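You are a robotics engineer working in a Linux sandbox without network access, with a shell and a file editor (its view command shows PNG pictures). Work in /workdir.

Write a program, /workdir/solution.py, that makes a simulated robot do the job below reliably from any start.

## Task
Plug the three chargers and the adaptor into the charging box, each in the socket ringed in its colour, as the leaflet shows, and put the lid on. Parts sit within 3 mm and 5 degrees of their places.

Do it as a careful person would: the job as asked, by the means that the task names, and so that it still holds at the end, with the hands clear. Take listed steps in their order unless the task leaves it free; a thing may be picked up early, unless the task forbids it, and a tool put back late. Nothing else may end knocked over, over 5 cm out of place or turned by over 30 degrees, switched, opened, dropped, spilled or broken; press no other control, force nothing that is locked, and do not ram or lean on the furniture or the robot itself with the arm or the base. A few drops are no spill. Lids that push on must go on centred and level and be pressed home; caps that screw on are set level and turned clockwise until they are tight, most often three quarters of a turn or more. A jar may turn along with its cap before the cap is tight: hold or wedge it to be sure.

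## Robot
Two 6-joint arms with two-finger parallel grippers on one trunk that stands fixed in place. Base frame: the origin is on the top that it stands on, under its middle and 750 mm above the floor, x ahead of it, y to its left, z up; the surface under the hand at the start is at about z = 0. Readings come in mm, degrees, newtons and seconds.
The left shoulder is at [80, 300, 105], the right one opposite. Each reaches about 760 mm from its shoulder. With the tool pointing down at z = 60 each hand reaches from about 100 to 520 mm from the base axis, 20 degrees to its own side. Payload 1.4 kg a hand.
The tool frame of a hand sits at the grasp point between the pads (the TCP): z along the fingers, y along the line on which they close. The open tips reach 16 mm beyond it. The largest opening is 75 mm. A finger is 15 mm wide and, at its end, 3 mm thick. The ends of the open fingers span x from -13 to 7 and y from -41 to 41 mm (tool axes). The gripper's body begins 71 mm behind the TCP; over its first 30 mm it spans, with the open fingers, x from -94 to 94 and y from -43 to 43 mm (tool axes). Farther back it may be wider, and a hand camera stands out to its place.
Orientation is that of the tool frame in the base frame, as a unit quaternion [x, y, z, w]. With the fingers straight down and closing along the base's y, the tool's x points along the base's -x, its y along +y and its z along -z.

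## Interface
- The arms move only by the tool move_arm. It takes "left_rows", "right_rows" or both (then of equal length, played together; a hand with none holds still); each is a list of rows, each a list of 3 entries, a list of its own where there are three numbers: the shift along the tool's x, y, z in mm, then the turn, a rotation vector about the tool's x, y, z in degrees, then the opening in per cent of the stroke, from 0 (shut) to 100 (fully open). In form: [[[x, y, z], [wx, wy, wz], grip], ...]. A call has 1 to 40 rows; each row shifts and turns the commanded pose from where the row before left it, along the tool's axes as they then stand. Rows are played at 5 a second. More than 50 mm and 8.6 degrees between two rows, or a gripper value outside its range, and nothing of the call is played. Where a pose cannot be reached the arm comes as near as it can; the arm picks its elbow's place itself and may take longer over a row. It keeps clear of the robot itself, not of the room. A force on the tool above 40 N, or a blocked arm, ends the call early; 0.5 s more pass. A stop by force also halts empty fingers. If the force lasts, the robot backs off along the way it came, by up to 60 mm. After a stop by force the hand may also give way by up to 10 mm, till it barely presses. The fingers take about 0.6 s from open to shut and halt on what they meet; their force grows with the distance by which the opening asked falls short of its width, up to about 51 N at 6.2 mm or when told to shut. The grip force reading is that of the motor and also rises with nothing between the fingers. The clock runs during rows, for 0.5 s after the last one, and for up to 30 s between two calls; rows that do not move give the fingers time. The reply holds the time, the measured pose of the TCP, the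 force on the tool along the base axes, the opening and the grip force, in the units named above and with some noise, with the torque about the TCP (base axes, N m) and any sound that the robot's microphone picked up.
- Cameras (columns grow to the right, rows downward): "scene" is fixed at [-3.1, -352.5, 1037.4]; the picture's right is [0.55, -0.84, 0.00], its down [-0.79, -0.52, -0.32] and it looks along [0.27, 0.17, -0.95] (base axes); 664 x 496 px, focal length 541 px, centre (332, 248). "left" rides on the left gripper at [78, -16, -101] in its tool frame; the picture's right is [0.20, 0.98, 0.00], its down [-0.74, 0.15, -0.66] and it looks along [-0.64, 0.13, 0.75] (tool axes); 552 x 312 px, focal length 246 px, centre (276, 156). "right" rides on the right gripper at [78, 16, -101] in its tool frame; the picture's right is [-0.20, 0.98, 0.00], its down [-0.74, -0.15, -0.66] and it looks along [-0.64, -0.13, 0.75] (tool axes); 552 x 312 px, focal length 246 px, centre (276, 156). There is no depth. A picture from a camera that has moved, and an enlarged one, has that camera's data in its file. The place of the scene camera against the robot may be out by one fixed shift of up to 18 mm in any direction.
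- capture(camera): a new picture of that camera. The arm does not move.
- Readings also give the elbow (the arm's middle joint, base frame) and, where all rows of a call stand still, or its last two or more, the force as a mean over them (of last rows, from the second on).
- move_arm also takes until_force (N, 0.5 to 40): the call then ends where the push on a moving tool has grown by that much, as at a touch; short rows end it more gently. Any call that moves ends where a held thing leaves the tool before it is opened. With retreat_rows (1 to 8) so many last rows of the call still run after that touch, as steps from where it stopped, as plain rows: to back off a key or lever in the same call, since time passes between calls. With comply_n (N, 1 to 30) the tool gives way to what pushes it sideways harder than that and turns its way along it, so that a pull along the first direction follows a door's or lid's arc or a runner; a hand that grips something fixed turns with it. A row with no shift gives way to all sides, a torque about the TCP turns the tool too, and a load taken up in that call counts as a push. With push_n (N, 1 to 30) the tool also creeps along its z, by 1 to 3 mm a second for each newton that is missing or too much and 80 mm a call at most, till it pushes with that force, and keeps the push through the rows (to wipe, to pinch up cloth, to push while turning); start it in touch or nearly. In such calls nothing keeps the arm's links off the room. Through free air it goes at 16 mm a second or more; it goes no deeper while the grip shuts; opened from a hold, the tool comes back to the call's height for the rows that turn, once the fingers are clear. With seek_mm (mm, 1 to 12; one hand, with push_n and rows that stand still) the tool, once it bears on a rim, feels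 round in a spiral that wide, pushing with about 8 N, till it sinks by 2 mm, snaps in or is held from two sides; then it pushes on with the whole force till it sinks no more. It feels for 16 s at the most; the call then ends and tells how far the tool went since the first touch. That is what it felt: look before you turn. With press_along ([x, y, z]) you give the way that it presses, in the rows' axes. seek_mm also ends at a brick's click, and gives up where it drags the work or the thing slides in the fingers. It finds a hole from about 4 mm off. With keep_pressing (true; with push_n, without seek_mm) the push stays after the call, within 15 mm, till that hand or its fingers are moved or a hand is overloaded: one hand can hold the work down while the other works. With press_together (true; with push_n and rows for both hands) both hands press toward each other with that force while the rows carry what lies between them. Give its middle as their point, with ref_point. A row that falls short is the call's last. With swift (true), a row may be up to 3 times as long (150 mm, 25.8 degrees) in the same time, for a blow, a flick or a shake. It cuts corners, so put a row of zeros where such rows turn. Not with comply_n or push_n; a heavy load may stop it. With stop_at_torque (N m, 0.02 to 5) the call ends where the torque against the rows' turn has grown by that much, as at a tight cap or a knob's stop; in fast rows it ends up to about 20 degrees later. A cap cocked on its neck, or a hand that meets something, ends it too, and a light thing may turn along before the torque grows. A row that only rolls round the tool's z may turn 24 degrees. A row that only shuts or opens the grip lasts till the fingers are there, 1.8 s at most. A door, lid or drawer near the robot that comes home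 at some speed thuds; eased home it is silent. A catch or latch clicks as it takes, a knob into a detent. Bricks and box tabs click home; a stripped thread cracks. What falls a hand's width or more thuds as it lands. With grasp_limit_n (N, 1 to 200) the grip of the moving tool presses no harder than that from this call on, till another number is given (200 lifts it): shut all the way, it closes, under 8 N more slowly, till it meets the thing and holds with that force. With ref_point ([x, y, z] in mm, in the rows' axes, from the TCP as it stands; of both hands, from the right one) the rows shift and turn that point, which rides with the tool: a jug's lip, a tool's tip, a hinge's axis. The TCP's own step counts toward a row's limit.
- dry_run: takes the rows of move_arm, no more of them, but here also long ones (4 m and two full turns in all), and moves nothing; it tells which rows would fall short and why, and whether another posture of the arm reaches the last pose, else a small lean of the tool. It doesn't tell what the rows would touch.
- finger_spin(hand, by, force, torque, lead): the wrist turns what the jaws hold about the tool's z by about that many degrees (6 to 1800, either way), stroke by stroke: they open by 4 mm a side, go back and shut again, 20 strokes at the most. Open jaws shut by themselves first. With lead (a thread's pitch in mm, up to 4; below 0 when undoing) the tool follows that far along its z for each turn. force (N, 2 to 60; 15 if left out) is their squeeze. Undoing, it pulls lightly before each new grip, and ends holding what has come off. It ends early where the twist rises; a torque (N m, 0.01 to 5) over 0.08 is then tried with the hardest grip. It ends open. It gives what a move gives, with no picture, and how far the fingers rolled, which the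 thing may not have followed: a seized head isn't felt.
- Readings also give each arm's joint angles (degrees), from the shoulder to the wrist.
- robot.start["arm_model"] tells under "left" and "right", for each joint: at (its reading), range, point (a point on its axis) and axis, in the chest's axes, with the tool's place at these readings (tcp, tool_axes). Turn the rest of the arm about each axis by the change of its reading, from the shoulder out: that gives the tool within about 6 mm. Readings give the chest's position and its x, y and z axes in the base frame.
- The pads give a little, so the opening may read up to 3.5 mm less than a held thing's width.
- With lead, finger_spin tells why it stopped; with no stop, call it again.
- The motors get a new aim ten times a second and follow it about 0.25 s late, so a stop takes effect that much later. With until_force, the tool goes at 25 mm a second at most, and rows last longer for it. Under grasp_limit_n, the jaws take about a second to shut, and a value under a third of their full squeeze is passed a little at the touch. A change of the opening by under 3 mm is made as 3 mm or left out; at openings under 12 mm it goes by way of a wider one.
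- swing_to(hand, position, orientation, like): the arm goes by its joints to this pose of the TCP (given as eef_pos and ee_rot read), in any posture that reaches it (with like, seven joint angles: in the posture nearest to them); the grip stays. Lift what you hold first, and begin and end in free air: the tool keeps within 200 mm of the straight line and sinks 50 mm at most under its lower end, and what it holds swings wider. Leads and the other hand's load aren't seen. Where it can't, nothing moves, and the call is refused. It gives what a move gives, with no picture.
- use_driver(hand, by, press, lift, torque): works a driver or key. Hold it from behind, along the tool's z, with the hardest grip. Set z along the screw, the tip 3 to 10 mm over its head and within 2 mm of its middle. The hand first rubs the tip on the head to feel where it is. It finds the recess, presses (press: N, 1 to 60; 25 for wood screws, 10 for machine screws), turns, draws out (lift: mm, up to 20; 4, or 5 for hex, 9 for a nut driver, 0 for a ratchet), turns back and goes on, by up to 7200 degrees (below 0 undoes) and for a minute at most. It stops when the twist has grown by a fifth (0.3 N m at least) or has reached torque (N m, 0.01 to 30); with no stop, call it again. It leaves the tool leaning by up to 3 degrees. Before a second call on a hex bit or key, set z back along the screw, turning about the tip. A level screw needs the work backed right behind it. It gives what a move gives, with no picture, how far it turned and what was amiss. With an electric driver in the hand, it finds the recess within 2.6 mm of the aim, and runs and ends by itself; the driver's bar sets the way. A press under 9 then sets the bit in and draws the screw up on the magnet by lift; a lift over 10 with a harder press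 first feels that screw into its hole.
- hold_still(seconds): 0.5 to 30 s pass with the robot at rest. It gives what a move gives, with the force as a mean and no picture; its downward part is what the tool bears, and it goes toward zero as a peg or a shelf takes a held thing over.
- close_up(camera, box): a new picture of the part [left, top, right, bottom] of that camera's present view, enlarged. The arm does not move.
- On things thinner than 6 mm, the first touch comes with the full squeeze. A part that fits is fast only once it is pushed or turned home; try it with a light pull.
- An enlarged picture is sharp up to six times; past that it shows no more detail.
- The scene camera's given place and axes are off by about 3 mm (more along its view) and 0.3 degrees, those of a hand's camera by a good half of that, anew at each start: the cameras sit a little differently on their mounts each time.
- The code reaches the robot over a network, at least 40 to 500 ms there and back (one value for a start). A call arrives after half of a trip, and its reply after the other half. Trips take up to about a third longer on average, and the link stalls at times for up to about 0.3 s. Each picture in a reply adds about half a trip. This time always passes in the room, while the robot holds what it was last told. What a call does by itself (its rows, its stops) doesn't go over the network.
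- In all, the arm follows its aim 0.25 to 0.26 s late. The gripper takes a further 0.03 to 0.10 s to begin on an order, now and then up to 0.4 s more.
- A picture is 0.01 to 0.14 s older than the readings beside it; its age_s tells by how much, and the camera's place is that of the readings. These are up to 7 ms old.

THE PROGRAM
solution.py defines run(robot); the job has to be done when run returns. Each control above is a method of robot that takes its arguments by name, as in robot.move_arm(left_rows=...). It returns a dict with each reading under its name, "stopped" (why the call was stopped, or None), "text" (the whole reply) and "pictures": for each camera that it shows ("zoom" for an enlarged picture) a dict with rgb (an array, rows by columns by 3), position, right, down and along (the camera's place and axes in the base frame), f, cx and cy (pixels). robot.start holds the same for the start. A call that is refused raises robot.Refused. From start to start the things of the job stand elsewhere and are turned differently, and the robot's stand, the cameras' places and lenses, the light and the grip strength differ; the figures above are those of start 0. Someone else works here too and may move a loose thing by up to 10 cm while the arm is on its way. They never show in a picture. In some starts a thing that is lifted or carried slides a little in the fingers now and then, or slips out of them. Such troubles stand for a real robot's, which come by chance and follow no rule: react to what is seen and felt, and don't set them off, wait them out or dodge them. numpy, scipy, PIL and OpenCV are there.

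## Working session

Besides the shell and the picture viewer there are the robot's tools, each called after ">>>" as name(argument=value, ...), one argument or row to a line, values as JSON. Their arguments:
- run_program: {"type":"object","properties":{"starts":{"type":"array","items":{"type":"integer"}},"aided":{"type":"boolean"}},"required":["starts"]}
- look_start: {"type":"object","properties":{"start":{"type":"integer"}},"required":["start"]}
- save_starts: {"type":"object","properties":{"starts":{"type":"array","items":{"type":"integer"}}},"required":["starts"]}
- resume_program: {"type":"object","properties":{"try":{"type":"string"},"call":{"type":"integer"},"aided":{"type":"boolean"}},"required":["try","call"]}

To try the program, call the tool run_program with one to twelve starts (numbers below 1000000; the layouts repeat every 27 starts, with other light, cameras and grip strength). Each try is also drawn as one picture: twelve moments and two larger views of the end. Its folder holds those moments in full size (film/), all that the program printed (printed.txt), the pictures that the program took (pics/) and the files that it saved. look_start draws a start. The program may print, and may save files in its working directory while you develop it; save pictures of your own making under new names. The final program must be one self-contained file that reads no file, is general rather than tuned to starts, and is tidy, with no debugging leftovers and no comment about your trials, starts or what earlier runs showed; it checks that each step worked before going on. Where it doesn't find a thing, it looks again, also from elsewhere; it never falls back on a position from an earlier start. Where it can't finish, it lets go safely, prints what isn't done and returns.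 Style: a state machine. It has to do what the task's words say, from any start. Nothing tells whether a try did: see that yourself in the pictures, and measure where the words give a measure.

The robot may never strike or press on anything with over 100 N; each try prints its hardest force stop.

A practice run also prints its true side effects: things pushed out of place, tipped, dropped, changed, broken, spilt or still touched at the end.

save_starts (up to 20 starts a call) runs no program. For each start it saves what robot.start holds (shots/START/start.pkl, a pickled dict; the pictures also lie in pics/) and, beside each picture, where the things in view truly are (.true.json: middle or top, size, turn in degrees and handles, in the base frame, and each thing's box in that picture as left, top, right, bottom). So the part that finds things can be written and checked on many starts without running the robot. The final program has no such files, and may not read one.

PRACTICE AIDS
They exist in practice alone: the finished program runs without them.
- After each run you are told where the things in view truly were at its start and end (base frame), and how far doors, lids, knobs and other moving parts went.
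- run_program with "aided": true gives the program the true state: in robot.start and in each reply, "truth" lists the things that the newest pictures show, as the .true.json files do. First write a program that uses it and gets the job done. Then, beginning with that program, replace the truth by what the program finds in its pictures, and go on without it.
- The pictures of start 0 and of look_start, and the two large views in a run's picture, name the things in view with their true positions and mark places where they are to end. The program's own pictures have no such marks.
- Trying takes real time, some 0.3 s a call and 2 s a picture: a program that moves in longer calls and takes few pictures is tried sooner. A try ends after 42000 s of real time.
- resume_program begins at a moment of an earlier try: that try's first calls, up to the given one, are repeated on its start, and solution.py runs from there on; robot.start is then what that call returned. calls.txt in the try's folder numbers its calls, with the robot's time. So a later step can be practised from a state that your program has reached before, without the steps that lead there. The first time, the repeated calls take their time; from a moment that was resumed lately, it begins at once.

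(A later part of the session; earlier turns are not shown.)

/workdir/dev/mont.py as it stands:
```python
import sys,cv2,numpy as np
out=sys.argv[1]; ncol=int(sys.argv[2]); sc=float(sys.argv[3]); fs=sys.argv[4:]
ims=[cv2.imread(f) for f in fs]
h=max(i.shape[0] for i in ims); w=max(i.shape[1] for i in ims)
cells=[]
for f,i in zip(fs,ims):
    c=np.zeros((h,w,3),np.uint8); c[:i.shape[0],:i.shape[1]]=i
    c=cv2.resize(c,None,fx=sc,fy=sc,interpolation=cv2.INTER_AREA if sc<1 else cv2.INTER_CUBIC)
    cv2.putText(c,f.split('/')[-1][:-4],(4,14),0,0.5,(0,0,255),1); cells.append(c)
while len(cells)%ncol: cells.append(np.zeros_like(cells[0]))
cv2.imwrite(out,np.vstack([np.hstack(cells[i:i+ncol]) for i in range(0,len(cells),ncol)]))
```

>>> run_program(
  starts=[4],
  aided=true,
)

```text
start 4: the program ran to its end; ended at 28 s after 29 calls; force stops 0; side effects: none; picture: runs/005_start4/film.png
truly, at the start (base frame, mm): blue charger middle [148.0, 36.0, 13.0], turned 31.0 degrees; black charger middle [129.0, -114.0, 17.0], turned 25.0 degrees; pink charger middle [448.0, 135.0, 14.0], turned -17.0 degrees; grey adaptor middle [268.0, -272.0, 20.0], turned 173.0 degrees; charging box lid middle [294.0, 307.0, 18.0], turned -5.0 degrees; charger holder middle [320.0, -155.0, 14.0], turned -90.0 degrees; battery cover middle [350.0, 450.0, 8.0], turned -105.0 degrees; charging box cord middle [543.0, -148.0, 21.0]; leaflet middle [596.0, 163.0, 133.0], turned -92.0 degrees; camera battery middle [230.0, 460.0, 14.0], turned -15.0 degrees; charging box middle [270.0, 80.0, 41.0], turned -90.0 degrees; camera body middle [337.0, 534.0, 18.0], turned -78.0 degrees; charging box plug middle [687.0, -220.0, 160.0], turned -90.0 degrees; leaflet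 middle [559.0, 690.0, 133.0], turned -90.0 degrees
truly, at the end (base frame, mm): blue charger middle [148.0, 36.0, 13.0], turned 31.0 degrees; black charger middle [129.0, -114.0, 17.0], turned 25.0 degrees; pink charger middle [448.0, 135.0, 14.0], turned -17.0 degrees; grey adaptor middle [268.0, -272.0, 20.0], turned 173.0 degrees; charging box lid middle [294.0, 307.0, 18.0], turned -5.0 degrees; charger holder middle [320.0, -155.0, 14.0], turned -90.0 degrees; battery cover middle [350.0, 450.0, 8.0], turned -105.0 degrees; leaflet middle [596.0, 163.0, 133.0], turned -92.0 degrees; camera battery middle [230.0, 460.0, 14.0], turned -15.0 degrees; charging box middle [270.0, 80.0, 41.0], turned -90.0 degrees; camera body middle [337.0, 534.0, 18.0], turned -78.0 degrees; charging box cord middle [543.0, -148.0, 21.0]; charging box plug middle [687.0, -220.0, 160.0], turned -90.0 degrees; leaflet middle [559.0, 690.0, 133.0], turned -90.0 degrees
.7, 0.5] [-1.9, 0.6, -1.9] None
move_arm {'right_rows': (1, [[-1, 0, 0], [0, 0, 0], 100])} dt 0.63 [] 20.0 [395.5, -296.1, 128.1] [0.5, 25.1, 0.0, 73.4, 82.4, 89.7, 0.5] [-2.3, 0.2, -1.1] None
move_arm {'right_rows': (1, [[-1, 0, 0], [0, 0, 0], 100])} dt 0.66 [] 20.9 [397.8, -296.3, 127.8] [0.5, 25.6, 0.0, 72.6, 82.5, 89.7, 0.5] [-4.2, 0.2, -1.9] None
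move_arm {'right_rows': (3, [[20, 0, 0], [0, 0, 0], 100])} dt 0.91 [] 22.3 [340.5, -296.0, 128.5] [0.6, 12.5, 0.0, 90.1, 78.5, 89.7, 0.5] [3.9, -0.9, 0.3] None
move_arm {'right_rows': (1, [[0, 0, 0], [0, 0, 0], 100])} dt 0.83 [] 23.2 [339.9, -296.0, 127.9] [0.5, 12.5, 0.0, 90.2, 78.6, 89.7, 0.5] [2.1, 1.0, 0.7] None
move_arm {'right_rows': (3, [[0, 20, 0], [0, 0, 0], 100])} dt 1.01 [] 24.6 [336.6, -238.5, 129.3] [10.7, 12.7, 0.0, 89.6, 78.6, 89.6, 10.6] [-2.1, -1.6, -0.7] None
move_arm {'right_rows': (1, [[0, 0, 0], [0, 0, 0], 100])} dt 0.66 [] 25.5 [336.7, -238.4, 129.1] [10.7, 12.8, 0.0, 89.6, 78.6, 89.6, 10.6] [-2.5, -0.2, -1.1] None
capture {'camera': 'right'} dt 0.57 ['right'] None None None None None
taken
dict_keys(['stopped', 'text', 'taken', 'truth', 'pictures'])
dry_run {'right_rows': (1, [[0, 0, -300], [0, 0, 0], 100])} dt 0.28 [] None None None None None
right hand would fall short: row 1 (row 1: joint 4 at its end (1 is at the shoulder); short by 261.0 mm and 0.0 degrees; no clear posture reaches the last pose from here)
dict_keys(['stopped', 'text', 'right hand would fall short', 'truth', 'pictures'])
swing_to {'hand': 'right', 'position': [300, -200, 150], 'orientation': [0, 1, 0, 0]} dt 0.70 [] 27.1 [303.6, -198.1, 149.6] [19.3, 6.8, 0.0, 91.7, 80.9, 89.7, 19.2] [2.4, 1.2, 1.0] None
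clock: 27.1
left_eef_pos: [396.9, 295.7, 125.8]
left_ee_rot: [0.0, 1.0, -0.004, -0.009]
left_wrist_force: [1.1, -0.3, 0.1]
left_ft_torque: [-0.05, 0.0, -0.02]
left_width: 75.0
left_finger_force: 0.0
left_joint angles: [0.5, 25.5, 0.0, 73.2, 82.2, 89.6, 0.5]
left_elbow: [194.0, 299.0, 342.9]
right_eef_pos: [303.6, -198.1, 149.6]
right_ee_rot: [-0.001, 1.0, 0.004, 0.004]
right_wrist_force: [2.4, 1.2, 1.0]
right_ft_torque: [0.02, -0.01, 0.06]
right_width: 75.0
right_finger_force: 0.1
right_joint angles: [19.3, 6.8, 0.0, 91.7, 80.9, 89.7, 19.2]
right_elbow: [109.1, -282.8, 366.9]
chest position: [0.0, 0.0, 105.1]
chest axes: [[1.0, 0.0, 0.0], [0.0, 1.0, 0.0], [0.0, 0.0, 1.0]]
close_up {'camera': 'right', 'box': [200, 50, 400, 163]} dt 0.57 ['zoom'] None None None None None
2.76 times; it has an f, cx and cy of its own
```

```bash
cd /workdir; cat runs/005*/printed.txt | cut -c1-260; ls runs/005*/pics | wc -l; head -5 runs/005*/calls.txt
```

```text
move_arm {'right_rows': (1, [[0, 0, 0], [0, 0, 0], 100])} dt 0.64 [] 0.9 [399.0, -295.7, 127.4] [0.5, 26.0, 0.0, 72.1, 82.8, 89.7, 0.5] [-0.2, -0.4, 0.7] None
clock: 0.9
left_eef_pos: [396.9, 295.5, 125.8]
left_ee_rot: [0.0, 1.0, -0.004, -0.009]
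left_wrist_force: [0.4, 1.2, 0.9]
left_mean force: [0.17, 0.22, 0.09]
left_ft_torque: [0.02, 0.01, 0.0]
left_width: 75.0
left_finger_force: 0.1
left_joint angles: [0.5, 25.5, 0.0, 73.2, 82.2, 89.6, 0.5]
left_elbow: [194.0, 299.0, 342.9]
right_eef_pos: [399.0, -295.7, 127.4]
right_ee_rot: [0.0, 1.0, 0.002, -0.009]
right_wrist_force: [-0.2, -0.4, 0.7]
right_mean force: [0.29, 0.2, 0.0]
right_ft_torque: [-0.01, -0.02, 0.0]
right_width: 75.0
right_finger_force: 0.0
right_joint angles: [0.5, 26.0, 0.0, 72.1, 82.8, 89.7, 0.5]
right_elbow: [196.0, -299.0, 342.0]
right joints allow a turn about the tool's z of: [120.0, -120.0]
chest position: [0.0, 0.0, 105.1]
chest axes: [[1.0, 0.0, 0.0], [0.0, 1.0, 0.0], [0.0, 0.0, 1.0]]
dict_keys(['stopped', 'text', 'clock', 'left_eef_pos', 'left_ee_rot', 'left_wrist_force', 'left_mean force', 'left_ft_torque', 'left_width', 'left_finger_force', 'left_joint angles', 'left_elbow', 'right_eef_pos', 'right_ee_rot', 'right_wrist_force', 'right_me
move_arm {'right_rows': (1, [[0, 0, 0], [0, 0, 0], 100])} dt 0.68 [] 1.8 [399.0, -295.7, 127.4] [0.5, 26.0, 0.0, 72.1, 82.8, 89.7, 0.5] [0.5, -0.3, 0.5] None
move_arm {'right_rows': (1, [[0, 0, 0], [0, 0, 0], 100])} dt 0.62 [] 2.8 [399.0, -295.7, 127.4] [0.5, 26.0, 0.0, 72.1, 82.8, 89.7, 0.5] [-1.1, 0.2, -0.1] None
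move_arm {'right_rows': (1, [[0, 0, 0], [0, 0, 0], 100])} dt 0.63 [] 3.7 [399.0, -295.7, 127.4] [0.5, 26.0, 0.0, 72.1, 82.8, 89.7, 0.5] [0.5, 0.1, -0.4] None
hold_still {'seconds': 1} dt 1.14 [] 5.5 [399.0, -295.7, 127.4] [0.5, 26.0, 0.0, 72.1, 82.8, 89.7, 0.5] [0.5, 0.5, 0.3] None
clock: 5.5
left_eef_pos: [396.9, 295.5, 125.8]
left_ee_rot: [0.0, 1.0, -0.004, -0.009]
left_wrist_force: [0.3, -0.3, -0.2]
left_mean force: [0.05, -0.26, 0.24]
left_ft_torque: [0.02, -0.01, 0.0]
left_width: 75.0
left_finger_force: 0.1
left_joint angles: [0.5, 25.5, 0.0, 73.2, 82.2, 89.6, 0.5]
left_elbow: [194.0, 299.0, 342.9]
right_eef_pos: [399.0, -295.7, 127.4]
right_ee_rot: [0.0, 1.0, 0.002, -0.009]
right_wrist_force: [0.5, 0.5, 0.3]
right_mean force: [0.09, 0.14, 0.01]
right_ft_torque: [0.0, -0.03, 0.02]
right_width: 75.0
right_finger_force: 0.0
right_joint angles: [0.5, 26.0, 0.0, 72.1, 82.8, 89.7, 0.5]
right_elbow: [196.0, -299.0, 342.0]
chest position: [0.0, 0.0, 105.1]
chest axes: [[1.0, 0.0, 0.0], [0.0, 1.0, 0.0], [0.0, 0.0, 1.0]]
move_arm {'right_rows': (1, [[1, 0, 0], [0, 0, 0], 100])} dt 0.91 [] 6.4 [398.9, -295.5, 127.4] [0.5, 26.0, 0.0, 72.2, 82.8, 89.7, 0.5] [1.3, -0.5, 0.8] None
move_arm {'right_rows': (1, [[1, 0, 0], [0, 0, 0], 100])} dt 0.75 [] 7.5 [397.4, -295.3, 125.9] [0.6, 26.0, 0.0, 72.6, 82.8, 89.7, 0.5] [-1.8, -0.3, -0.8] None
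move_arm {'right_rows': (1, [[1, 0, 0], [0, 0, 0], 100])} dt 0.69 [] 8.5 [397.3, -295.3, 125.9] [0.6, 26.0, 0.0, 72.7, 82.7, 89.7, 0.5] [1.5, -0.2, 0.3] None
move_arm {'right_rows': (1, [[1, 0, 0], [0, 0, 0], 100])} dt 0.61 [] 9.5 [395.9, -296.0, 125.2] [0.5, 25.8, 0.0, 73.1, 82.6, 89.7, 0.5] [2.5, 0.6, 0.7] None
move_arm {'right_rows': (1, [[1, 0, 0], [0, 0, 0], 100])} dt 0.64 [] 10.4 [395.6, -295.7, 124.7] [0.5, 25.7, 0.0, 73.3, 82.5, 89.7, 0.5] [2.5, 0.9, 1.5] None
move_arm {'right_rows': (1, [[1, 0, 0], [0, 0, 0], 100])} dt 0.57 [] 11.3 [393.8, -295.1, 125.0] [0.6, 25.4, 0.0, 73.8, 82.4, 89.7, 0.5] [2.6, 0.3, 2.4] None
move_arm {'right_rows': (1, [[1, 0, 0], [0, 0, 0], 100])} dt 0.82 [] 12.3 [393.3, -295.6, 124.6] [0.5, 25.3, 0.0, 74.0, 82.3, 89.7, 0.5] [1.9, 0.1, 1.0] None
move_arm {'right_rows': (1, [[1, 0, 0], [0, 0, 0], 100])} dt 0.63 [] 13.3 [392.2, -295.8, 125.4] [0.5, 24.8, 0.0, 74.4, 82.2, 89.7, 0.5] [3.1, 0.2, 0.4] None
move_arm {'right_rows': (1, [[-1, 0, 0], [0, 0, 0], 100])} dt 0.65 [] 14.2 [392.3, -295.6, 125.3] [0.5, 24.9, 0.0, 74.4, 82.2, 89.7, 0.5] [1.5, 0.1, 0.1] None
move_arm {'right_rows': (1, [[-1, 0, 0], [0, 0, 0], 100])} dt 0.62 [] 15.2 [392.3, -295.7, 125.4] [0.5, 24.9, 0.0, 74.4, 82.3, 89.7, 0.5] [0.6, -0.3, -0.8] None
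move_arm {'right_rows': (1, [[-1, 0, 0], [0, 0, 0], 100])} dt 0.63 [] 16.1 [392.6, -295.9, 126.1] [0.5, 24.9, 0.0, 74.1, 82.4, 89.7, 0.5] [-2.3, 0.0, -2.3] None
move_arm {'right_rows': (1, [[-1, 0, 0], [0, 0, 0], 100])} dt 0.73 [] 17.1 [392.8, -295.6, 126.1] [0.5, 24.9, 0.0, 74.1, 82.4, 89.7, 0.5] [-0.9, -0.3, 0.2] None
move_arm {'right_rows': (1, [[-1, 0, 0], [0, 0, 0], 100])} dt 0.84 [] 18.1 [394.0, -295.6, 127.1] [0.5, 25.0, 0.0, 73.8, 82.4, 89.7, 0.5] [-2.3, 0.3, -1.3] None
move_arm {'right_rows': (1, [[-1, 0, 0], [0, 0, 0], 100])} dt 0.66 [] 19.0 [395.3, -296.1, 128.1] [0.5, 25.0, 0.0, 73.4, 82.4, 89.7, 0.5] [-1.9, 0.6, -1.9] None
move_arm {'right_rows': (1, [[-1, 0, 0], [0, 0, 0], 100])} dt 0.63 [] 20.0 [395.5, -296.1, 128.1] [0.5, 25.1, 0.0, 73.4, 82.4, 89.7, 0.5] [-2.3, 0.2, -1.1] None
move_arm {'right_rows': (1, [[-1, 0, 0], [0, 0, 0], 100])} dt 0.66 [] 20.9 [397.8, -296.3, 127.8] [0.5, 25.6, 0.0, 72.6, 82.5, 89.7, 0.5] [-4.2, 0.2, -1.9] None
move_arm {'right_rows': (3, [[20, 0, 0], [0, 0, 0], 100])} dt 0.91 [] 22.3 [340.5, -296.0, 128.5] [0.6, 12.5, 0.0, 90.1, 78.5, 89.7, 0.5] [3.9, -0.9, 0.3] None
move_arm {'right_rows': (1, [[0, 0, 0], [0, 0, 0], 100])} dt 0.83 [] 23.2 [339.9, -296.0, 127.9] [0.5, 12.5, 0.0, 90.2, 78.6, 89.7, 0.5] [2.1, 1.0, 0.7] None
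move_arm {'right_rows': (3, [[0, 20, 0], [0, 0, 0], 100])} dt 1.01 [] 24.6 [336.6, -238.5, 129.3] [10.7, 12.7, 0.0, 89.6, 78.6, 89.6, 10.6] [-2.1, -1.6, -0.7] None
move_arm {'right_rows': (1, [[0, 0, 0], [0, 0, 0], 100])} dt 0.66 [] 25.5 [336.7, -238.4, 129.1] [10.7, 12.8, 0.0, 89.6, 78.6, 89.6, 10.6] [-2.5, -0.2, -1.1] None
capture {'camera': 'right'} dt 0.57 ['right'] None None None None None
taken
dict_keys(['stopped', 'text', 'taken', 'truth', 'pictures'])
dry_run {'right_rows': (1, [[0, 0, -300], [0, 0, 0], 100])} dt 0.28 [] None None None None None
right hand would fall short: row 1 (row 1: joint 4 at its end (1 is at the shoulder); short by 261.0 mm and 0.0 degrees; no clear posture reaches the last pose from here)
dict_keys(['stopped', 'text', 'right hand would fall short', 'truth', 'pictures'])
swing_to {'hand': 'right', 'position': [300, -200, 150], 'orientation': [0, 1, 0, 0]} dt 0.70 [] 27.1 [303.6, -198.1, 149.6] [19.3, 6.8, 0.0, 91.7, 80.9, 89.7, 19.2] [2.4, 1.2, 1.0] None
clock: 27.1
left_eef_pos: [396.9, 295.7, 125.8]
left_ee_rot: [0.0, 1.0, -0.004, -0.009]
left_wrist_force: [1.1, -0.3, 0.1]
left_ft_torque: [-0.05, 0.0, -0.02]
left_width: 75.0
left_finger_force: 0.0
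left_joint angles: [0.5, 25.5, 0.0, 73.2, 82.2, 89.6, 0.5]
left_elbow: [194.0, 299.0, 342.9]
right_eef_pos: [303.6, -198.1, 149.6]
right_ee_rot: [-0.001, 1.0, 0.004, 0.004]
right_wrist_force: [2.4, 1.2, 1.0]
right_ft_torque: [0.02, -0.01, 0.06]
right_width: 75.0
right_finger_force: 0.1
right_joint angles: [19.3, 6.8, 0.0, 91.7, 80.9, 89.7, 19.2]
right_elbow: [109.1, -282.8, 366.9]
chest position: [0.0, 0.0, 105.1]
chest axes: [[1.0, 0.0, 0.0], [0.0, 1.0, 0.0], [0.0, 0.0, 1.0]]
close_up {'camera': 'right', 'box': [200, 50, 400, 163]} dt 0.57 ['zoom'] None None None None None
2.76 times; it has an f, cx and cy of its own
10
1 0.9 s move_arm
2 1.8 s move_arm
3 2.8 s move_arm
4 3.7 s move_arm
5 5.5 s hold_still
```

```bash
cd /workdir; cat > dev/kin.py <<'E'
import numpy as np, cv2, pickle, time, math
from scipy.spatial.transform import Rotation as Rot
J=[0,1,3,4,5,6]
def rodr(v): return cv2.Rodrigues(np.asarray(v,float))[0]
def rlog(R): return Rot.from_matrix(R).as_rotvec()
def unit(v): v=np.asarray(v,float); return v/np.linalg.norm(v)
def pose(R,p):
    T=np.eye(4); T[:3,:3]=R; T[:3,3]=p; return T
def Rx(a): return rodr([math.radians(a),0,0])
def Ry(a): return rodr([0,math.radians(a),0])
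def Rz(a): return rodr([0,0,math.radians(a)])
DOWN=np.diag([-1.,1,-1])
class Kin:
    def __init__(s,start,side):
        m=start['arm_model'][side]; c=np.array([0,0,105.])
        s.q0=np.radians(np.array(m['at'])[J]); s.lim=np.radians(np.array(m['range'])[J])
        s.pt=np.array(m['point'])[J]+c; s.ax=np.array([unit(a) for a in np.array(m['axis'])[J]])
        s.T0=pose(Rot.from_matrix(np.array(m['tool_axes']).T).as_matrix(),np.array(m['tcp'])+c)
    def fk(s,q,full=False):
        R=np.eye(3); t=np.zeros(3); A=[];P=[]
        for i in range(6):
            A.append(R@s.ax[i]); P.append(R@s.pt[i]+t)
            r=rodr(s.ax[i]*(q[i]-s.q0[i])); t=t+R@(s.pt[i]-r@s.pt[i]); R=R@r
        T=pose(R,t)@s.T0
        return (T,np.array(A),np.array(P)) if full else T
    def ik(s,T,q):
        q=np.array(q,float)
        for it in range(60):
            C,A,P=s.fk(q,True)
            e=np.r_[T[:3,3]-C[:3,3],200*rlog(T[:3,:3]@C[:3,:3].T)]
            if np.linalg.norm(e)<0.05: return q
            Jm=np.vstack([np.cross(A,C[:3,3]-P).T,200*A.T])
            d=np.linalg.solve(Jm.T@Jm+100*np.eye(6),Jm.T@e); d*=min(1,0.4/np.abs(d).max())
            q=np.clip(q+d,s.lim[:,0],s.lim[:,1])
        return None
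def rd(r,side): return pose(Rot.from_quat(r[side+'_ee_rot']).as_matrix(),r[side+'_eef_pos'])
def rq(r,side): return np.radians(np.array(r[side+'_joint angles'])[J])
def look(p,target,side,up):
    "tool pose whose camera sits at p and looks at target"
    sg=1 if side=='left' else -1
    Rc=Rot.from_matrix(np.array([[.2*sg,.98,0],[-.74,.15*sg,-.66],[-.64,.13*sg,.75]]).T).as_matrix()
    z=unit(np.array(target)-p); x=unit(np.cross(up,z)); y=np.cross(z,x)
    return pose(np.c_[x,y,z],p)@np.linalg.inv(pose(Rc,[78,-16*sg,-101]))
E
python3 - <<'E'
import sys; sys.path.insert(0,'dev')
from kin import *
s=pickle.load(open('shots/4/start.pkl','rb')); k=Kin(s,'right')
log=pickle.load(open('runs/005_start4/log.pkl','rb'))
for n,a,r in log[::3]:
    if 'clock' in r:
        T=k.fk(rq(r,'right')); U=rd(r,'right'); print(np.round(T[:3,3]-U[:3,3],1),np.round(np.degrees(rlog(T[:3,:3]@U[:3,:3].T)),2))
np.set_printoptions(precision=3,suppress=True)
for st in [0,4,9,22]:
  s=pickle.load(open(f'shots/{st}/start.pkl','rb'))
  for side in ['left','right']:
    k=Kin(s,side); T,A,P=k.fk(np.radians([0,0,0,90,0,0])*0+np.radians([0,0,90,0,90,0]),True)
    if st==0: print(side,'\n',T,'\n',A,'\n',P)
    p=s['pictures'][side]; C=pose(np.c_[p['right'],p['down'],p['along']],p['position'])
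    print(st,side,p['f'],p['rgb'].shape,(np.linalg.inv(rd(s,side))@C)[:3].T.ravel())
E
cat > dev/exp1.py <<'E'
def run(robot):
    s=robot.start; K={a:Kin(s,a) for a in ['left','right']}; last=[s]; log=[]
    def go(side,T):
        q=K[side].ik(T,rq(last[0],side))
        if q is None: print('no ik',side,T[:3,3]); return False
        like=np.zeros(7); like[J]=np.degrees(q)
        try: r=robot.swing_to(hand=side,position=T[:3,3].tolist(),orientation=Rot.from_matrix(T[:3,:3]).as_quat().tolist(),like=like.tolist())
        except robot.Refused as e: print('refused',e); return False
        last[0]=r; return True
    def grip(side,g):
        last[0]=robot.move_arm(**{side+'_rows':[[[0,0,0],[0,0,0],g]]*3})
    def zoom(name,P,half):
        p=s['pictures']['scene']; d=np.array(P)-p['position']; u=p['cx']+p['f']*d@p['right']/(d@p['along']); v=p['cy']+p['f']*d@p['down']/(d@p['along']); h=half*p['f']/(d@p['along'])
        r=robot.close_up(camera='scene',box=[int(u-h*1.33),int(v-h),int(u+h*1.33),int(v+h)]); z=r['pictures']['zoom']
        log.append((name,last[0],z)); cv2.imwrite(name+'.png',z['rgb'][:,:,::-1])
    cam=s['pictures']['scene']['position']; P=np.array([300,60,230.])
    ray=unit(cam-P); z=unit(np.cross(ray,[1,0,0])); x=np.cross(ray,z)
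    for nm,R in [('prof',np.c_[x,ray,z]),('front',np.c_[ray,-x,z])]:
        if go('right',pose(R,P)):
            zoom('g_'+nm,P-80*z,120); zoom('g_'+nm+'_tip',P-30*z,55)
            grip('right',0); zoom('g_'+nm+'_shut',P-80*z,120); zoom('g_'+nm+'_tipshut',P-30*z,55); grip('right',100)
    rng=np.random.default_rng(0)
    for side in ['right','left']:
        n=0
        while n<24:
            tilt=rodr(np.radians([rng.uniform(-35,35),rng.uniform(-35,10),0]))
            T=pose(tilt@Rz(rng.uniform(-130,130))@DOWN,[270+rng.uniform(-50,50),80+rng.uniform(-90,90),rng.uniform(135,200)])
            if K[side].ik(T,K[side].q0) is None: continue
            c=(T@[78,0,-101,1])[:3]; a=T[:3,:3]@[-.64,0,.75]; hit=c-a*(c[2]-30)/a[2]
            if np.hypot(hit[0]-270,(hit[1]-80)/2)>50 or a[2]>-.7 or abs(c[0]-270)>.8*(c[2]-30): continue
            if not go(side,T): continue
            last[0]=robot.hold_still(seconds=0.5)
            p=robot.capture(camera=side)['pictures'][side]; log.append((side,last[0],p,T)); n+=1
        go(side,pose(DOWN,[350,-300 if side=='right' else 300,130]))
    pickle.dump(log,open('log.pkl','wb'))
E
cat dev/kin.py dev/exp1.py > solution.py
```

```text
[-0.  -0.1  0.2] [ 0.07 -0.13 -0.  ]
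[-0.  -0.1  0.2] [ 0.07 -0.13 -0.  ]
[-0.3  0.  -0. ] [-0.05  0.02 -0.02]
[ 0.  -0.2  0.1] [-0.05 -0.11 -0.  ]
[ 0.1 -0.1  0.2] [-0.05 -0.09 -0.  ]
[0.1 0.  0.2] [-0.05  0.02 -0.  ]
[0.1 0.2 0.1] [-0.05 -0.12 -0.  ]
[ 0.2  0.1 -0. ] [-0.05 -0.05 -0.02]
[-0.1  0.  -0.1] [-0.02  0.02 -0.02]
[-0.  -0.4  0.1] [ 0.03 -0.01 -0.01]
left 
 [[  0.    -0.     1.   565.3 ]
 [  0.     1.     0.   300.08]
 [ -1.     0.     0.   384.98]
 [  0.     0.     0.     1.  ]] 
 [[ 0.  0. -1.]
 [-0.  1.  0.]
 [-0.  1. -0.]
 [-0.  1.  0.]
 [ 0. -0.  1.]
 [-1. -0. -0.]] 
 [[ 60.    300.     64.1  ]
 [ 80.001 299.968 105.   ]
 [ 80.014 300.005 369.007]
 [325.018 300.015 429.048]
 [399.087 300.037 468.552]
 [434.34  299.989 429.011]]
0 left 246.3 (312, 552, 3) [   0.201    0.98     0.003   -0.738    0.154   -0.658   -0.645    0.13
    0.753   78.561  -15.854 -100.656]
right 
 [[   0.      -0.       1.     565.243]
 [  -0.       1.       0.    -299.905]
 [  -1.      -0.       0.     385.093]
 [   0.       0.       0.       1.   ]] 
 [[ 0.  0.  1.]
 [-0.  1.  0.]
 [-0.  1. -0.]
 [-0.  1. -0.]
 [ 0. -0. -1.]
 [ 1.  0.  0.]] 
 [[  60.    -300.      64.1  ]
 [  80.001 -299.964  105.   ]
 [  79.943 -300.019  369.012]
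 [ 324.968 -299.983  429.042]
 [ 398.933 -299.987  468.546]
 [ 434.208 -299.982  429.08 ]]
0 right 246.3 (312, 552, 3) [ -0.204   0.979   0.002  -0.738  -0.152  -0.657  -0.643  -0.136   0.754
  78.124  16.308 -99.876]
4 left 246.3 (312, 552, 3) [   0.203    0.979    0.001   -0.738    0.153   -0.658   -0.644    0.133
    0.753   77.03   -16.813 -100.899]
4 right 246.3 (312, 552, 3) [ -0.205   0.979   0.     -0.737  -0.154  -0.658  -0.644  -0.135   0.753
  77.505  15.701 -99.559]
9 left 246.3 (312, 552, 3) [   0.203    0.979   -0.003   -0.739    0.152   -0.657   -0.643    0.136
    0.754   78.244  -15.655 -100.9  ]
9 right 246.3 (312, 552, 3) [ -0.202   0.979  -0.001  -0.739  -0.153  -0.656  -0.643  -0.132   0.754
  78.19   16.397 -99.635]
22 left 246.3 (312, 552, 3) [   0.203    0.979   -0.001   -0.739    0.152   -0.657   -0.643    0.134
    0.754   76.933  -16.115 -101.106]
22 right 246.3 (312, 552, 3) [ -0.203   0.979  -0.     -0.737  -0.153  -0.658  -0.645  -0.134   0.753
  77.268  16.392 -99.874]
```

>>> run_program(
  starts=[4],
)

```text
start 4: the program ran to its end; ended at 191 s after 153 calls; force stops 0; side effects: none; picture: runs/006_start4/film.png
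truly, at the start (base frame, mm): blue charger middle [148.0, 36.0, 13.0], turned 31.0 degrees; black charger middle [129.0, -114.0, 17.0], turned 25.0 degrees; pink charger middle [448.0, 135.0, 14.0], turned -17.0 degrees; grey adaptor middle [268.0, -272.0, 20.0], turned 173.0 degrees; charging box lid middle [294.0, 307.0, 18.0], turned -5.0 degrees; charger holder middle [320.0, -155.0, 14.0], turned -90.0 degrees; battery cover middle [350.0, 450.0, 8.0], turned -105.0 degrees; charging box cord middle [543.0, -148.0, 21.0]; leaflet middle [596.0, 163.0, 133.0], turned -92.0 degrees; camera battery middle [230.0, 460.0, 14.0], turned -15.0 degrees; charging box middle [270.0, 80.0, 41.0], turned -90.0 degrees; camera body middle [337.0, 534.0, 18.0], turned -78.0 degrees; charging box plug middle [687.0, -220.0, 160.0], turned -90.0 degrees; leaflet middle [559.0, 690.0, 133.0], turned -90.0 degrees
truly, at the end (base frame, mm): blue charger middle [148.0, 36.0, 13.0], turned 31.0 degrees; black charger middle [129.0, -114.0, 17.0], turned 25.0 degrees; pink charger middle [448.0, 135.0, 14.0], turned -17.0 degrees; grey adaptor middle [268.0, -272.0, 20.0], turned 173.0 degrees; charging box lid middle [294.0, 307.0, 18.0], turned -5.0 degrees; charger holder middle [320.0, -155.0, 14.0], turned -90.0 degrees; camera battery middle [230.0, 460.0, 14.0], turned -15.0 degrees; charging box middle [270.0, 80.0, 41.0], turned -90.0 degrees; charging box cord middle [543.0, -148.0, 21.0]; leaflet middle [596.0, 163.0, 133.0], turned -92.0 degrees; charging box plug middle [687.0, -220.0, 160.0], turned -90.0 degrees
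no ik right [300.  60. 230.]
no ik right [230.27893982  99.55884671 163.47631914]
no ik right [238.28928629 106.62786449 141.90969006]
no ik right [282.86653195  42.85814088 139.52394843]
```

```bash
cd /workdir; R=runs/006_start4; ls $R $R/pics | head -30 | tr '\n' ' '; python3 dev/mont.py view/a.png 2 1 $R/g_*.png; python3 dev/mont.py view/b.png 3 1 $(ls $R/pics/*_right.png | sed -n '2,7p') $(ls $R/pics/*_left.png | sed -n '2,4p')
```

```text
runs/006_start4: calls.txt film film.png g_prof.png g_prof_shut.png g_prof_tip.png g_prof_tipshut.png log.pkl pics printed.txt solution.py  runs/006_start4/pics: 000_left.json 000_left.png 000_right.json 000_right.png 000_scene.json 000_scene.png 002_zoom.json 002_zoom.png 003_zoom.json 003_zoom.png 005_zoom.json 005_zoom.png 006_zoom.json 006_zoom.png 012_right.json 012_right.png 
```

View /workdir/view/a.png

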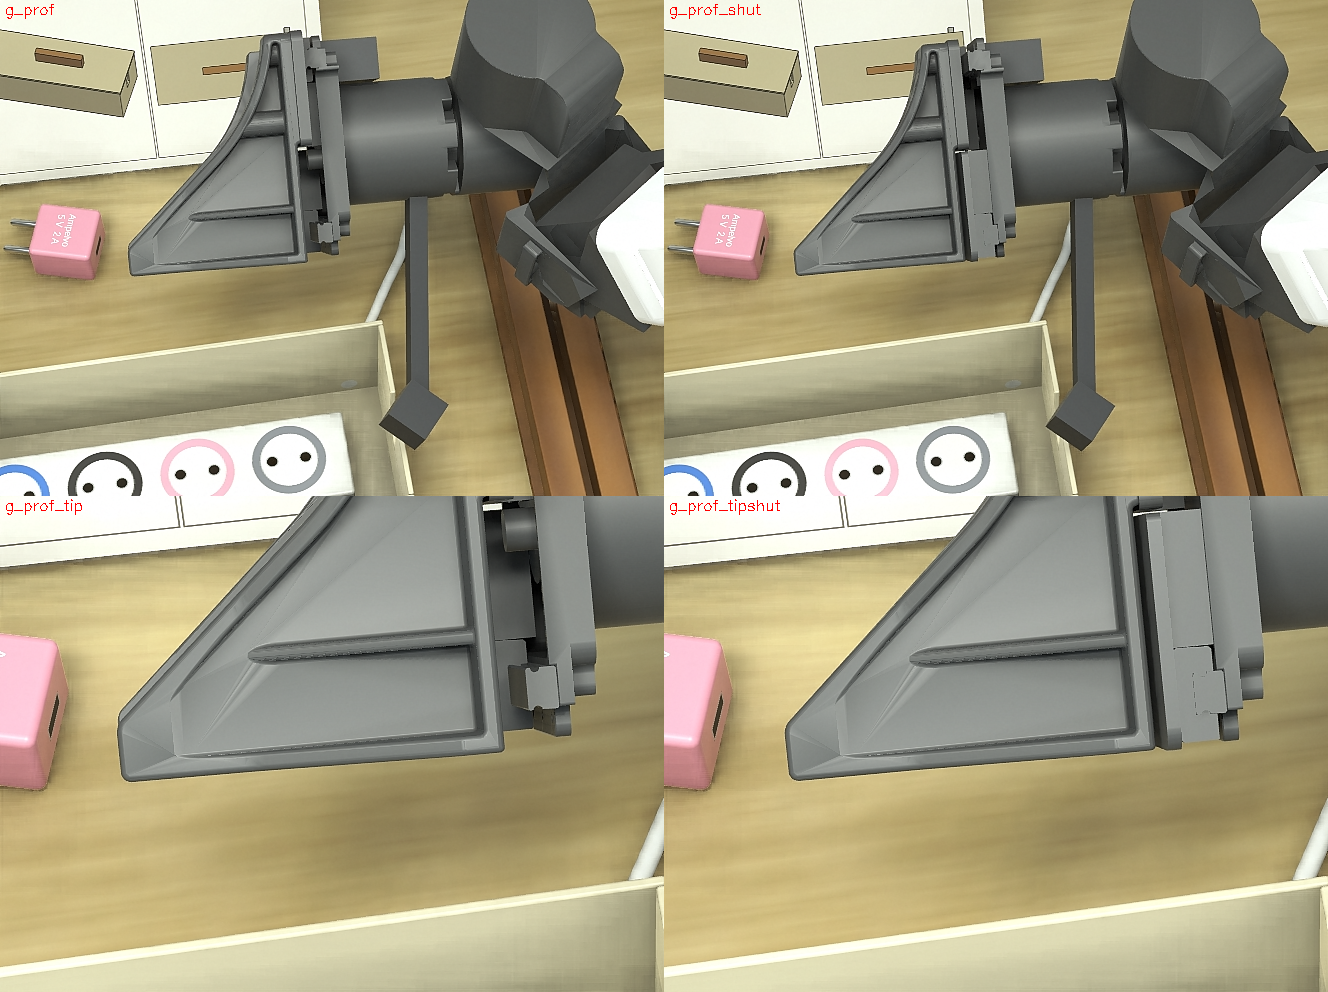

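View /workdir/view/b.png

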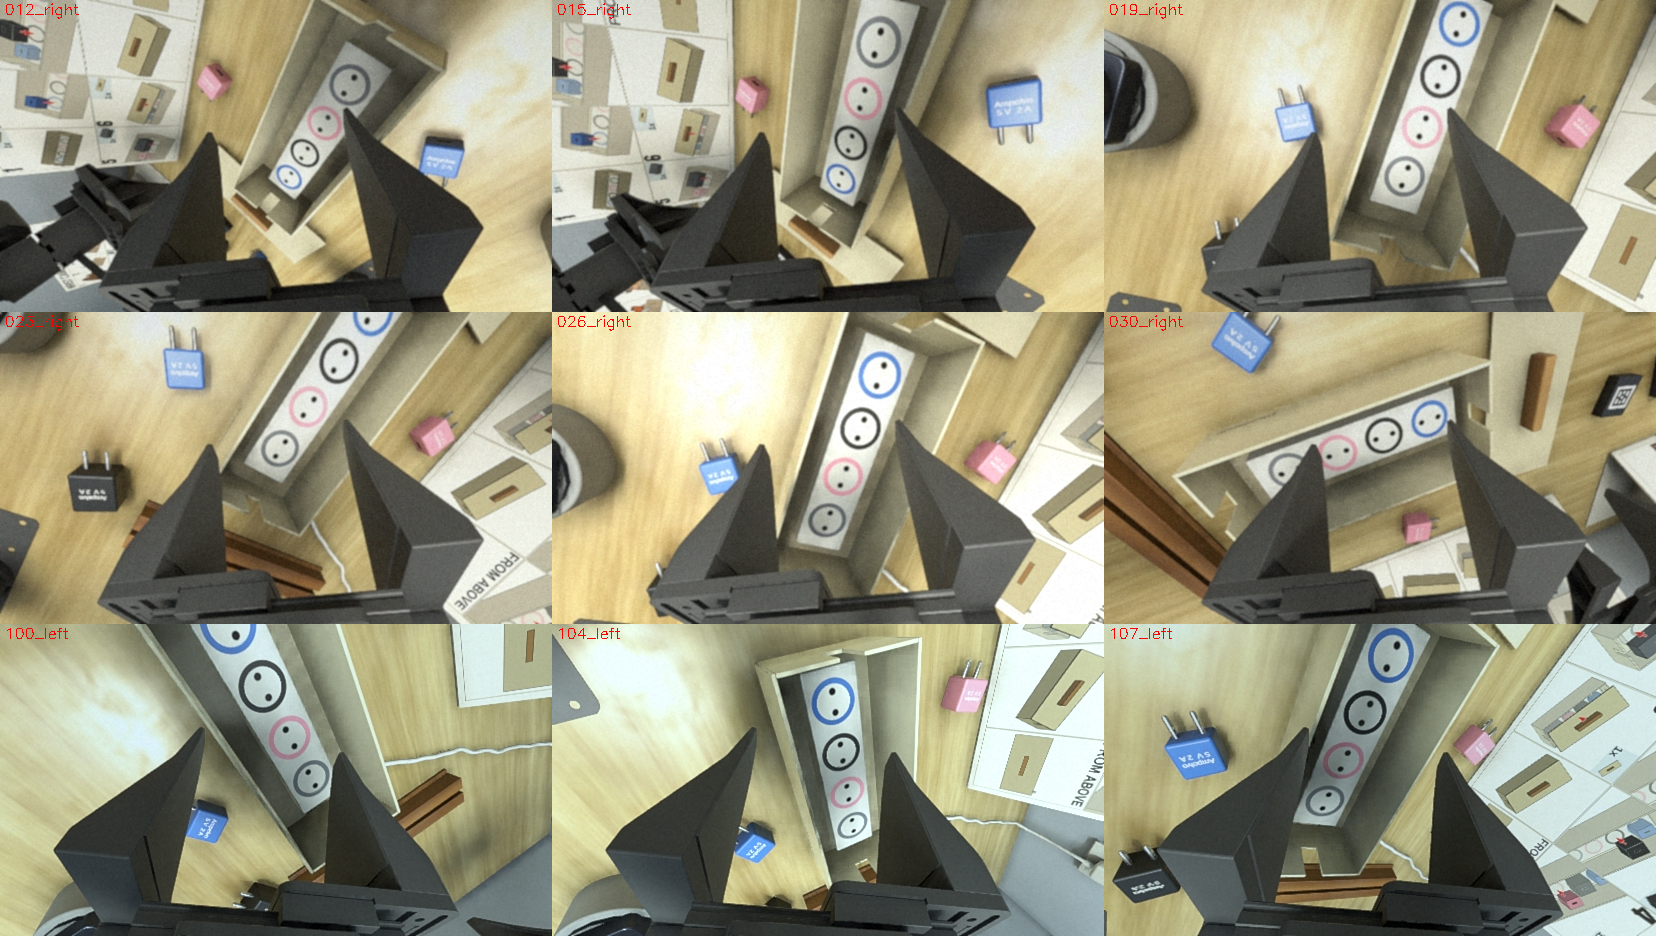

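```bash
cd /workdir; cat > dev/vis.py <<'E'
import sys; sys.path.insert(0,'/workdir/dev')
from kin import *
np.set_printoptions(precision=2,suppress=True,linewidth=170)
def campose(p): return pose(Rot.from_matrix(np.c_[p['right'],p['down'],p['along']]).as_matrix(),p['position'])
def proj(p,P,C=None):
    C=campose(p) if C is None else C
    d=(np.asarray(P,float)-C[:3,3])@C[:3,:3]
    return np.stack([p['cx']+p['f']*d[...,0]/d[...,2],p['cy']+p['f']*d[...,1]/d[...,2]],-1)
def rectify(p,o,a,b,ar,br,sc,C=None,grid=10,gain=1):
    A,B=np.meshgrid(np.arange(ar[0],ar[1],1/sc),np.arange(br[0],br[1],1/sc))
    uv=proj(p,np.array(o)+A[...,None]*np.array(a)+B[...,None]*np.array(b),C).astype(np.float32)-0.5
    im=cv2.remap(np.ascontiguousarray(p['rgb'][:,:,::-1]),uv[...,0],uv[...,1],cv2.INTER_CUBIC)
    im=np.clip(im*float(gain),0,255).astype(np.uint8)
    ov=im.copy()
    if grid:
      for v in range(int(np.ceil(ar[0]/grid))*grid,int(ar[1]),grid):
        x=int((v-ar[0])*sc); cv2.line(ov,(x,0),(x,ov.shape[0]),(0,255,255) if v else (0,0,255),1); cv2.putText(im,str(v),(x+1,10),0,.33,(0,0,255),1); cv2.putText(ov,str(v),(x+1,10),0,.33,(0,0,255),1)
      for v in range(int(np.ceil(br[0]/grid))*grid,int(br[1]),grid):
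        y=int((v-br[0])*sc); cv2.line(ov,(0,y),(ov.shape[1],y),(0,255,255) if v else (0,0,255),1); cv2.putText(im,str(v),(1,y-1),0,.33,(0,0,255),1); cv2.putText(ov,str(v),(1,y-1),0,.33,(0,0,255),1)
    return cv2.addWeighted(im,.7,ov,.3,0)
E
python3 - <<'E'
import sys; sys.path.insert(0,'dev')
from vis import *
log=pickle.load(open('runs/006_start4/log.pkl','rb'))
n,r,z=log[2]; T=rd(r,'right'); print(n,r['right_width'])
im=rectify(z,T[:3,3],T[:3,2],T[:3,0],(-230,30),(-125,110),3.5,gain=1.3)
e=[l for l in log if l[0]=='left'][2]; T=rd(e[1],'left')
im2=rectify(e[2],T[:3,3]+7*T[:3,0],T[:3,1],T[:3,2],(-100,100),(-95,30),4.5,gain=2.2)
cv2.imwrite('view/r1.png',im); cv2.imwrite('view/r2.png',im2)
E
python3 dev/mont.py view/a.png 2 1 view/r1.png view/r2.png
```

```text
g_prof_shut 0.0
```

View /workdir/view/a.png

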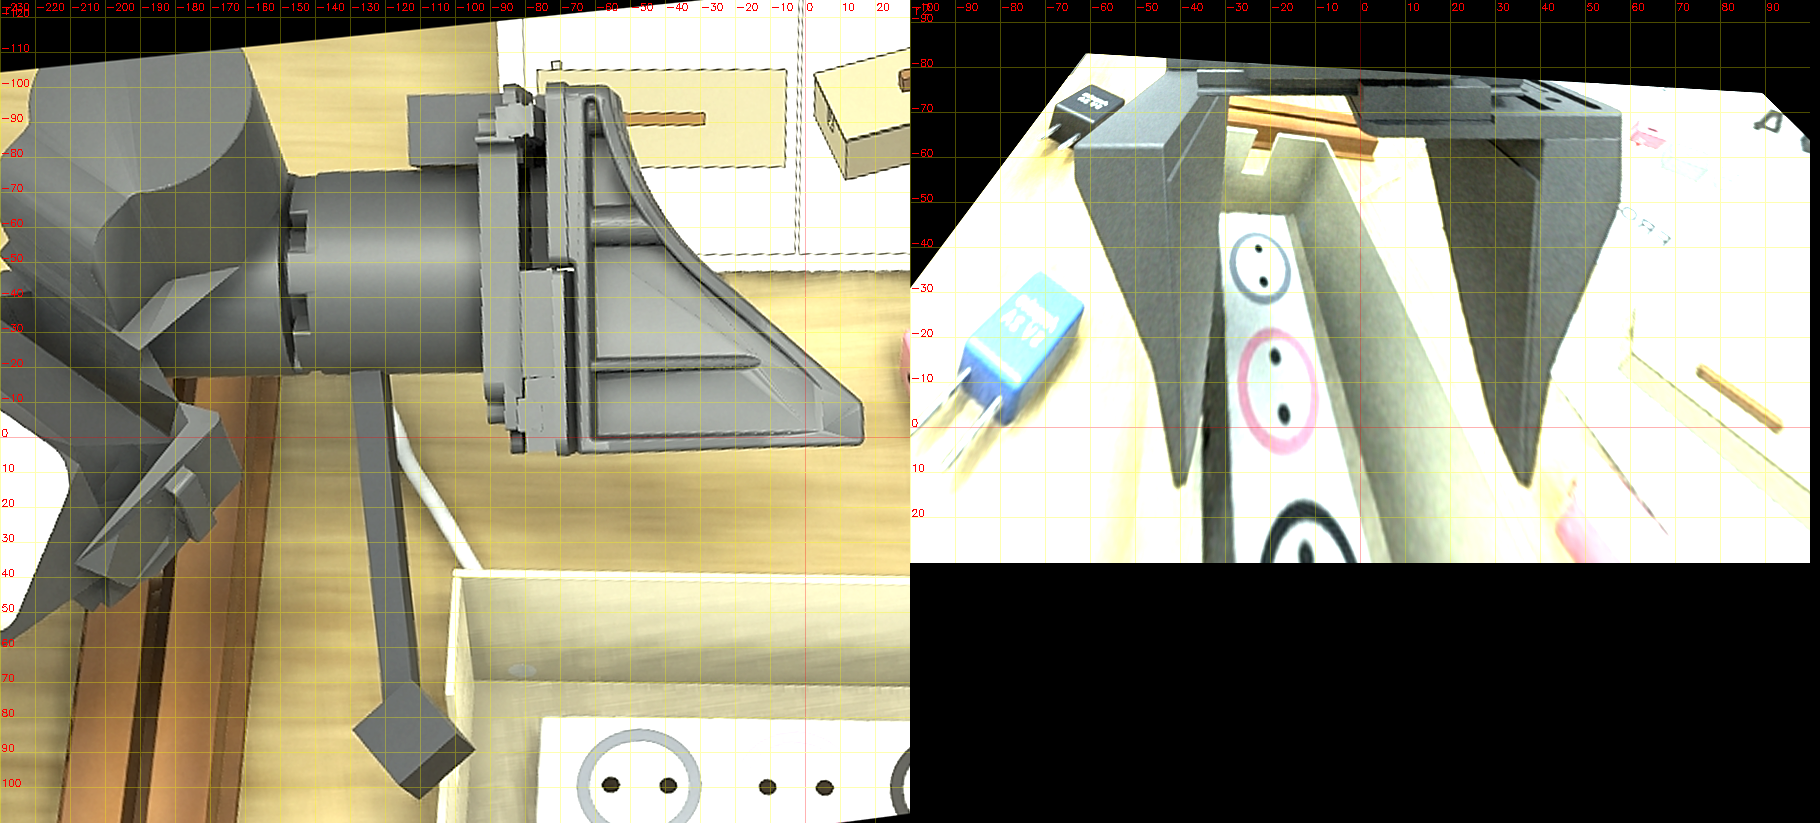

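```bash
cd /workdir
python3 - <<'E'
import sys,json; sys.path.insert(0,'dev')
from vis import *
from scipy.optimize import least_squares
import glob
fs=sorted(glob.glob('runs/004_start4/pics/*zoom.json')); p=json.load(open(fs[5])); p['rgb']=cv2.imread(fs[5][:-4]+'png')[:,:,::-1]
C=campose(p)
P=np.array([[325,210,82],[325,-50,82],[215,210,82],[215,-50,82],[215,210,0],[215,-50,0.]])
U=np.array([[46,152],[591,78],[55,364],[629,283],[95,424],[626,349.]])
def f(x):
    D=C.copy(); D[:3,3]+=x; return (proj(p,P,D)-U).ravel()
r=least_squares(f,np.zeros(3)); print(r.x,r.fun); C[:3,3]+=r.x
for u in [(140,287),(179,281),(248,272),(288,266),(356,256),(395,251),(463,241),(502,235)]:
    d=C[:3,:3]@[(u[0]-p['cx'])/p['f'],(u[1]-p['cy'])/p['f'],1]; print(C[:3,3]+d*(270-C[0,3])/d[0])
ims=[]
for k,z in [(5,30),(6,30),(7,30)]:
    p=json.load(open(fs[k])); p['rgb']=cv2.imread(fs[k][:-4]+'png')[:,:,::-1]
    ims.append(rectify(p,[270,80,z],[0,-1,0],[-1,0,0],(-140,140),(-45,45),6,C))
cv2.imwrite('view/a.png',np.vstack(ims[1:]))
E
```

```text
[-9.33  0.05 -4.44] [ 0.85 -2.28 -0.57 -2.85  2.61  1.51 -0.68  0.19 -1.09  3.04 -1.32  0.33]
[270.   178.35  33.17]
[270.   159.48  33.69]
[270.   126.27  32.77]
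[270.   106.82  33.14]
[270.    73.69  33.53]
[270.    54.69  32.9 ]
[270.    21.34  33.3 ]
[270.     2.14  33.83]
```

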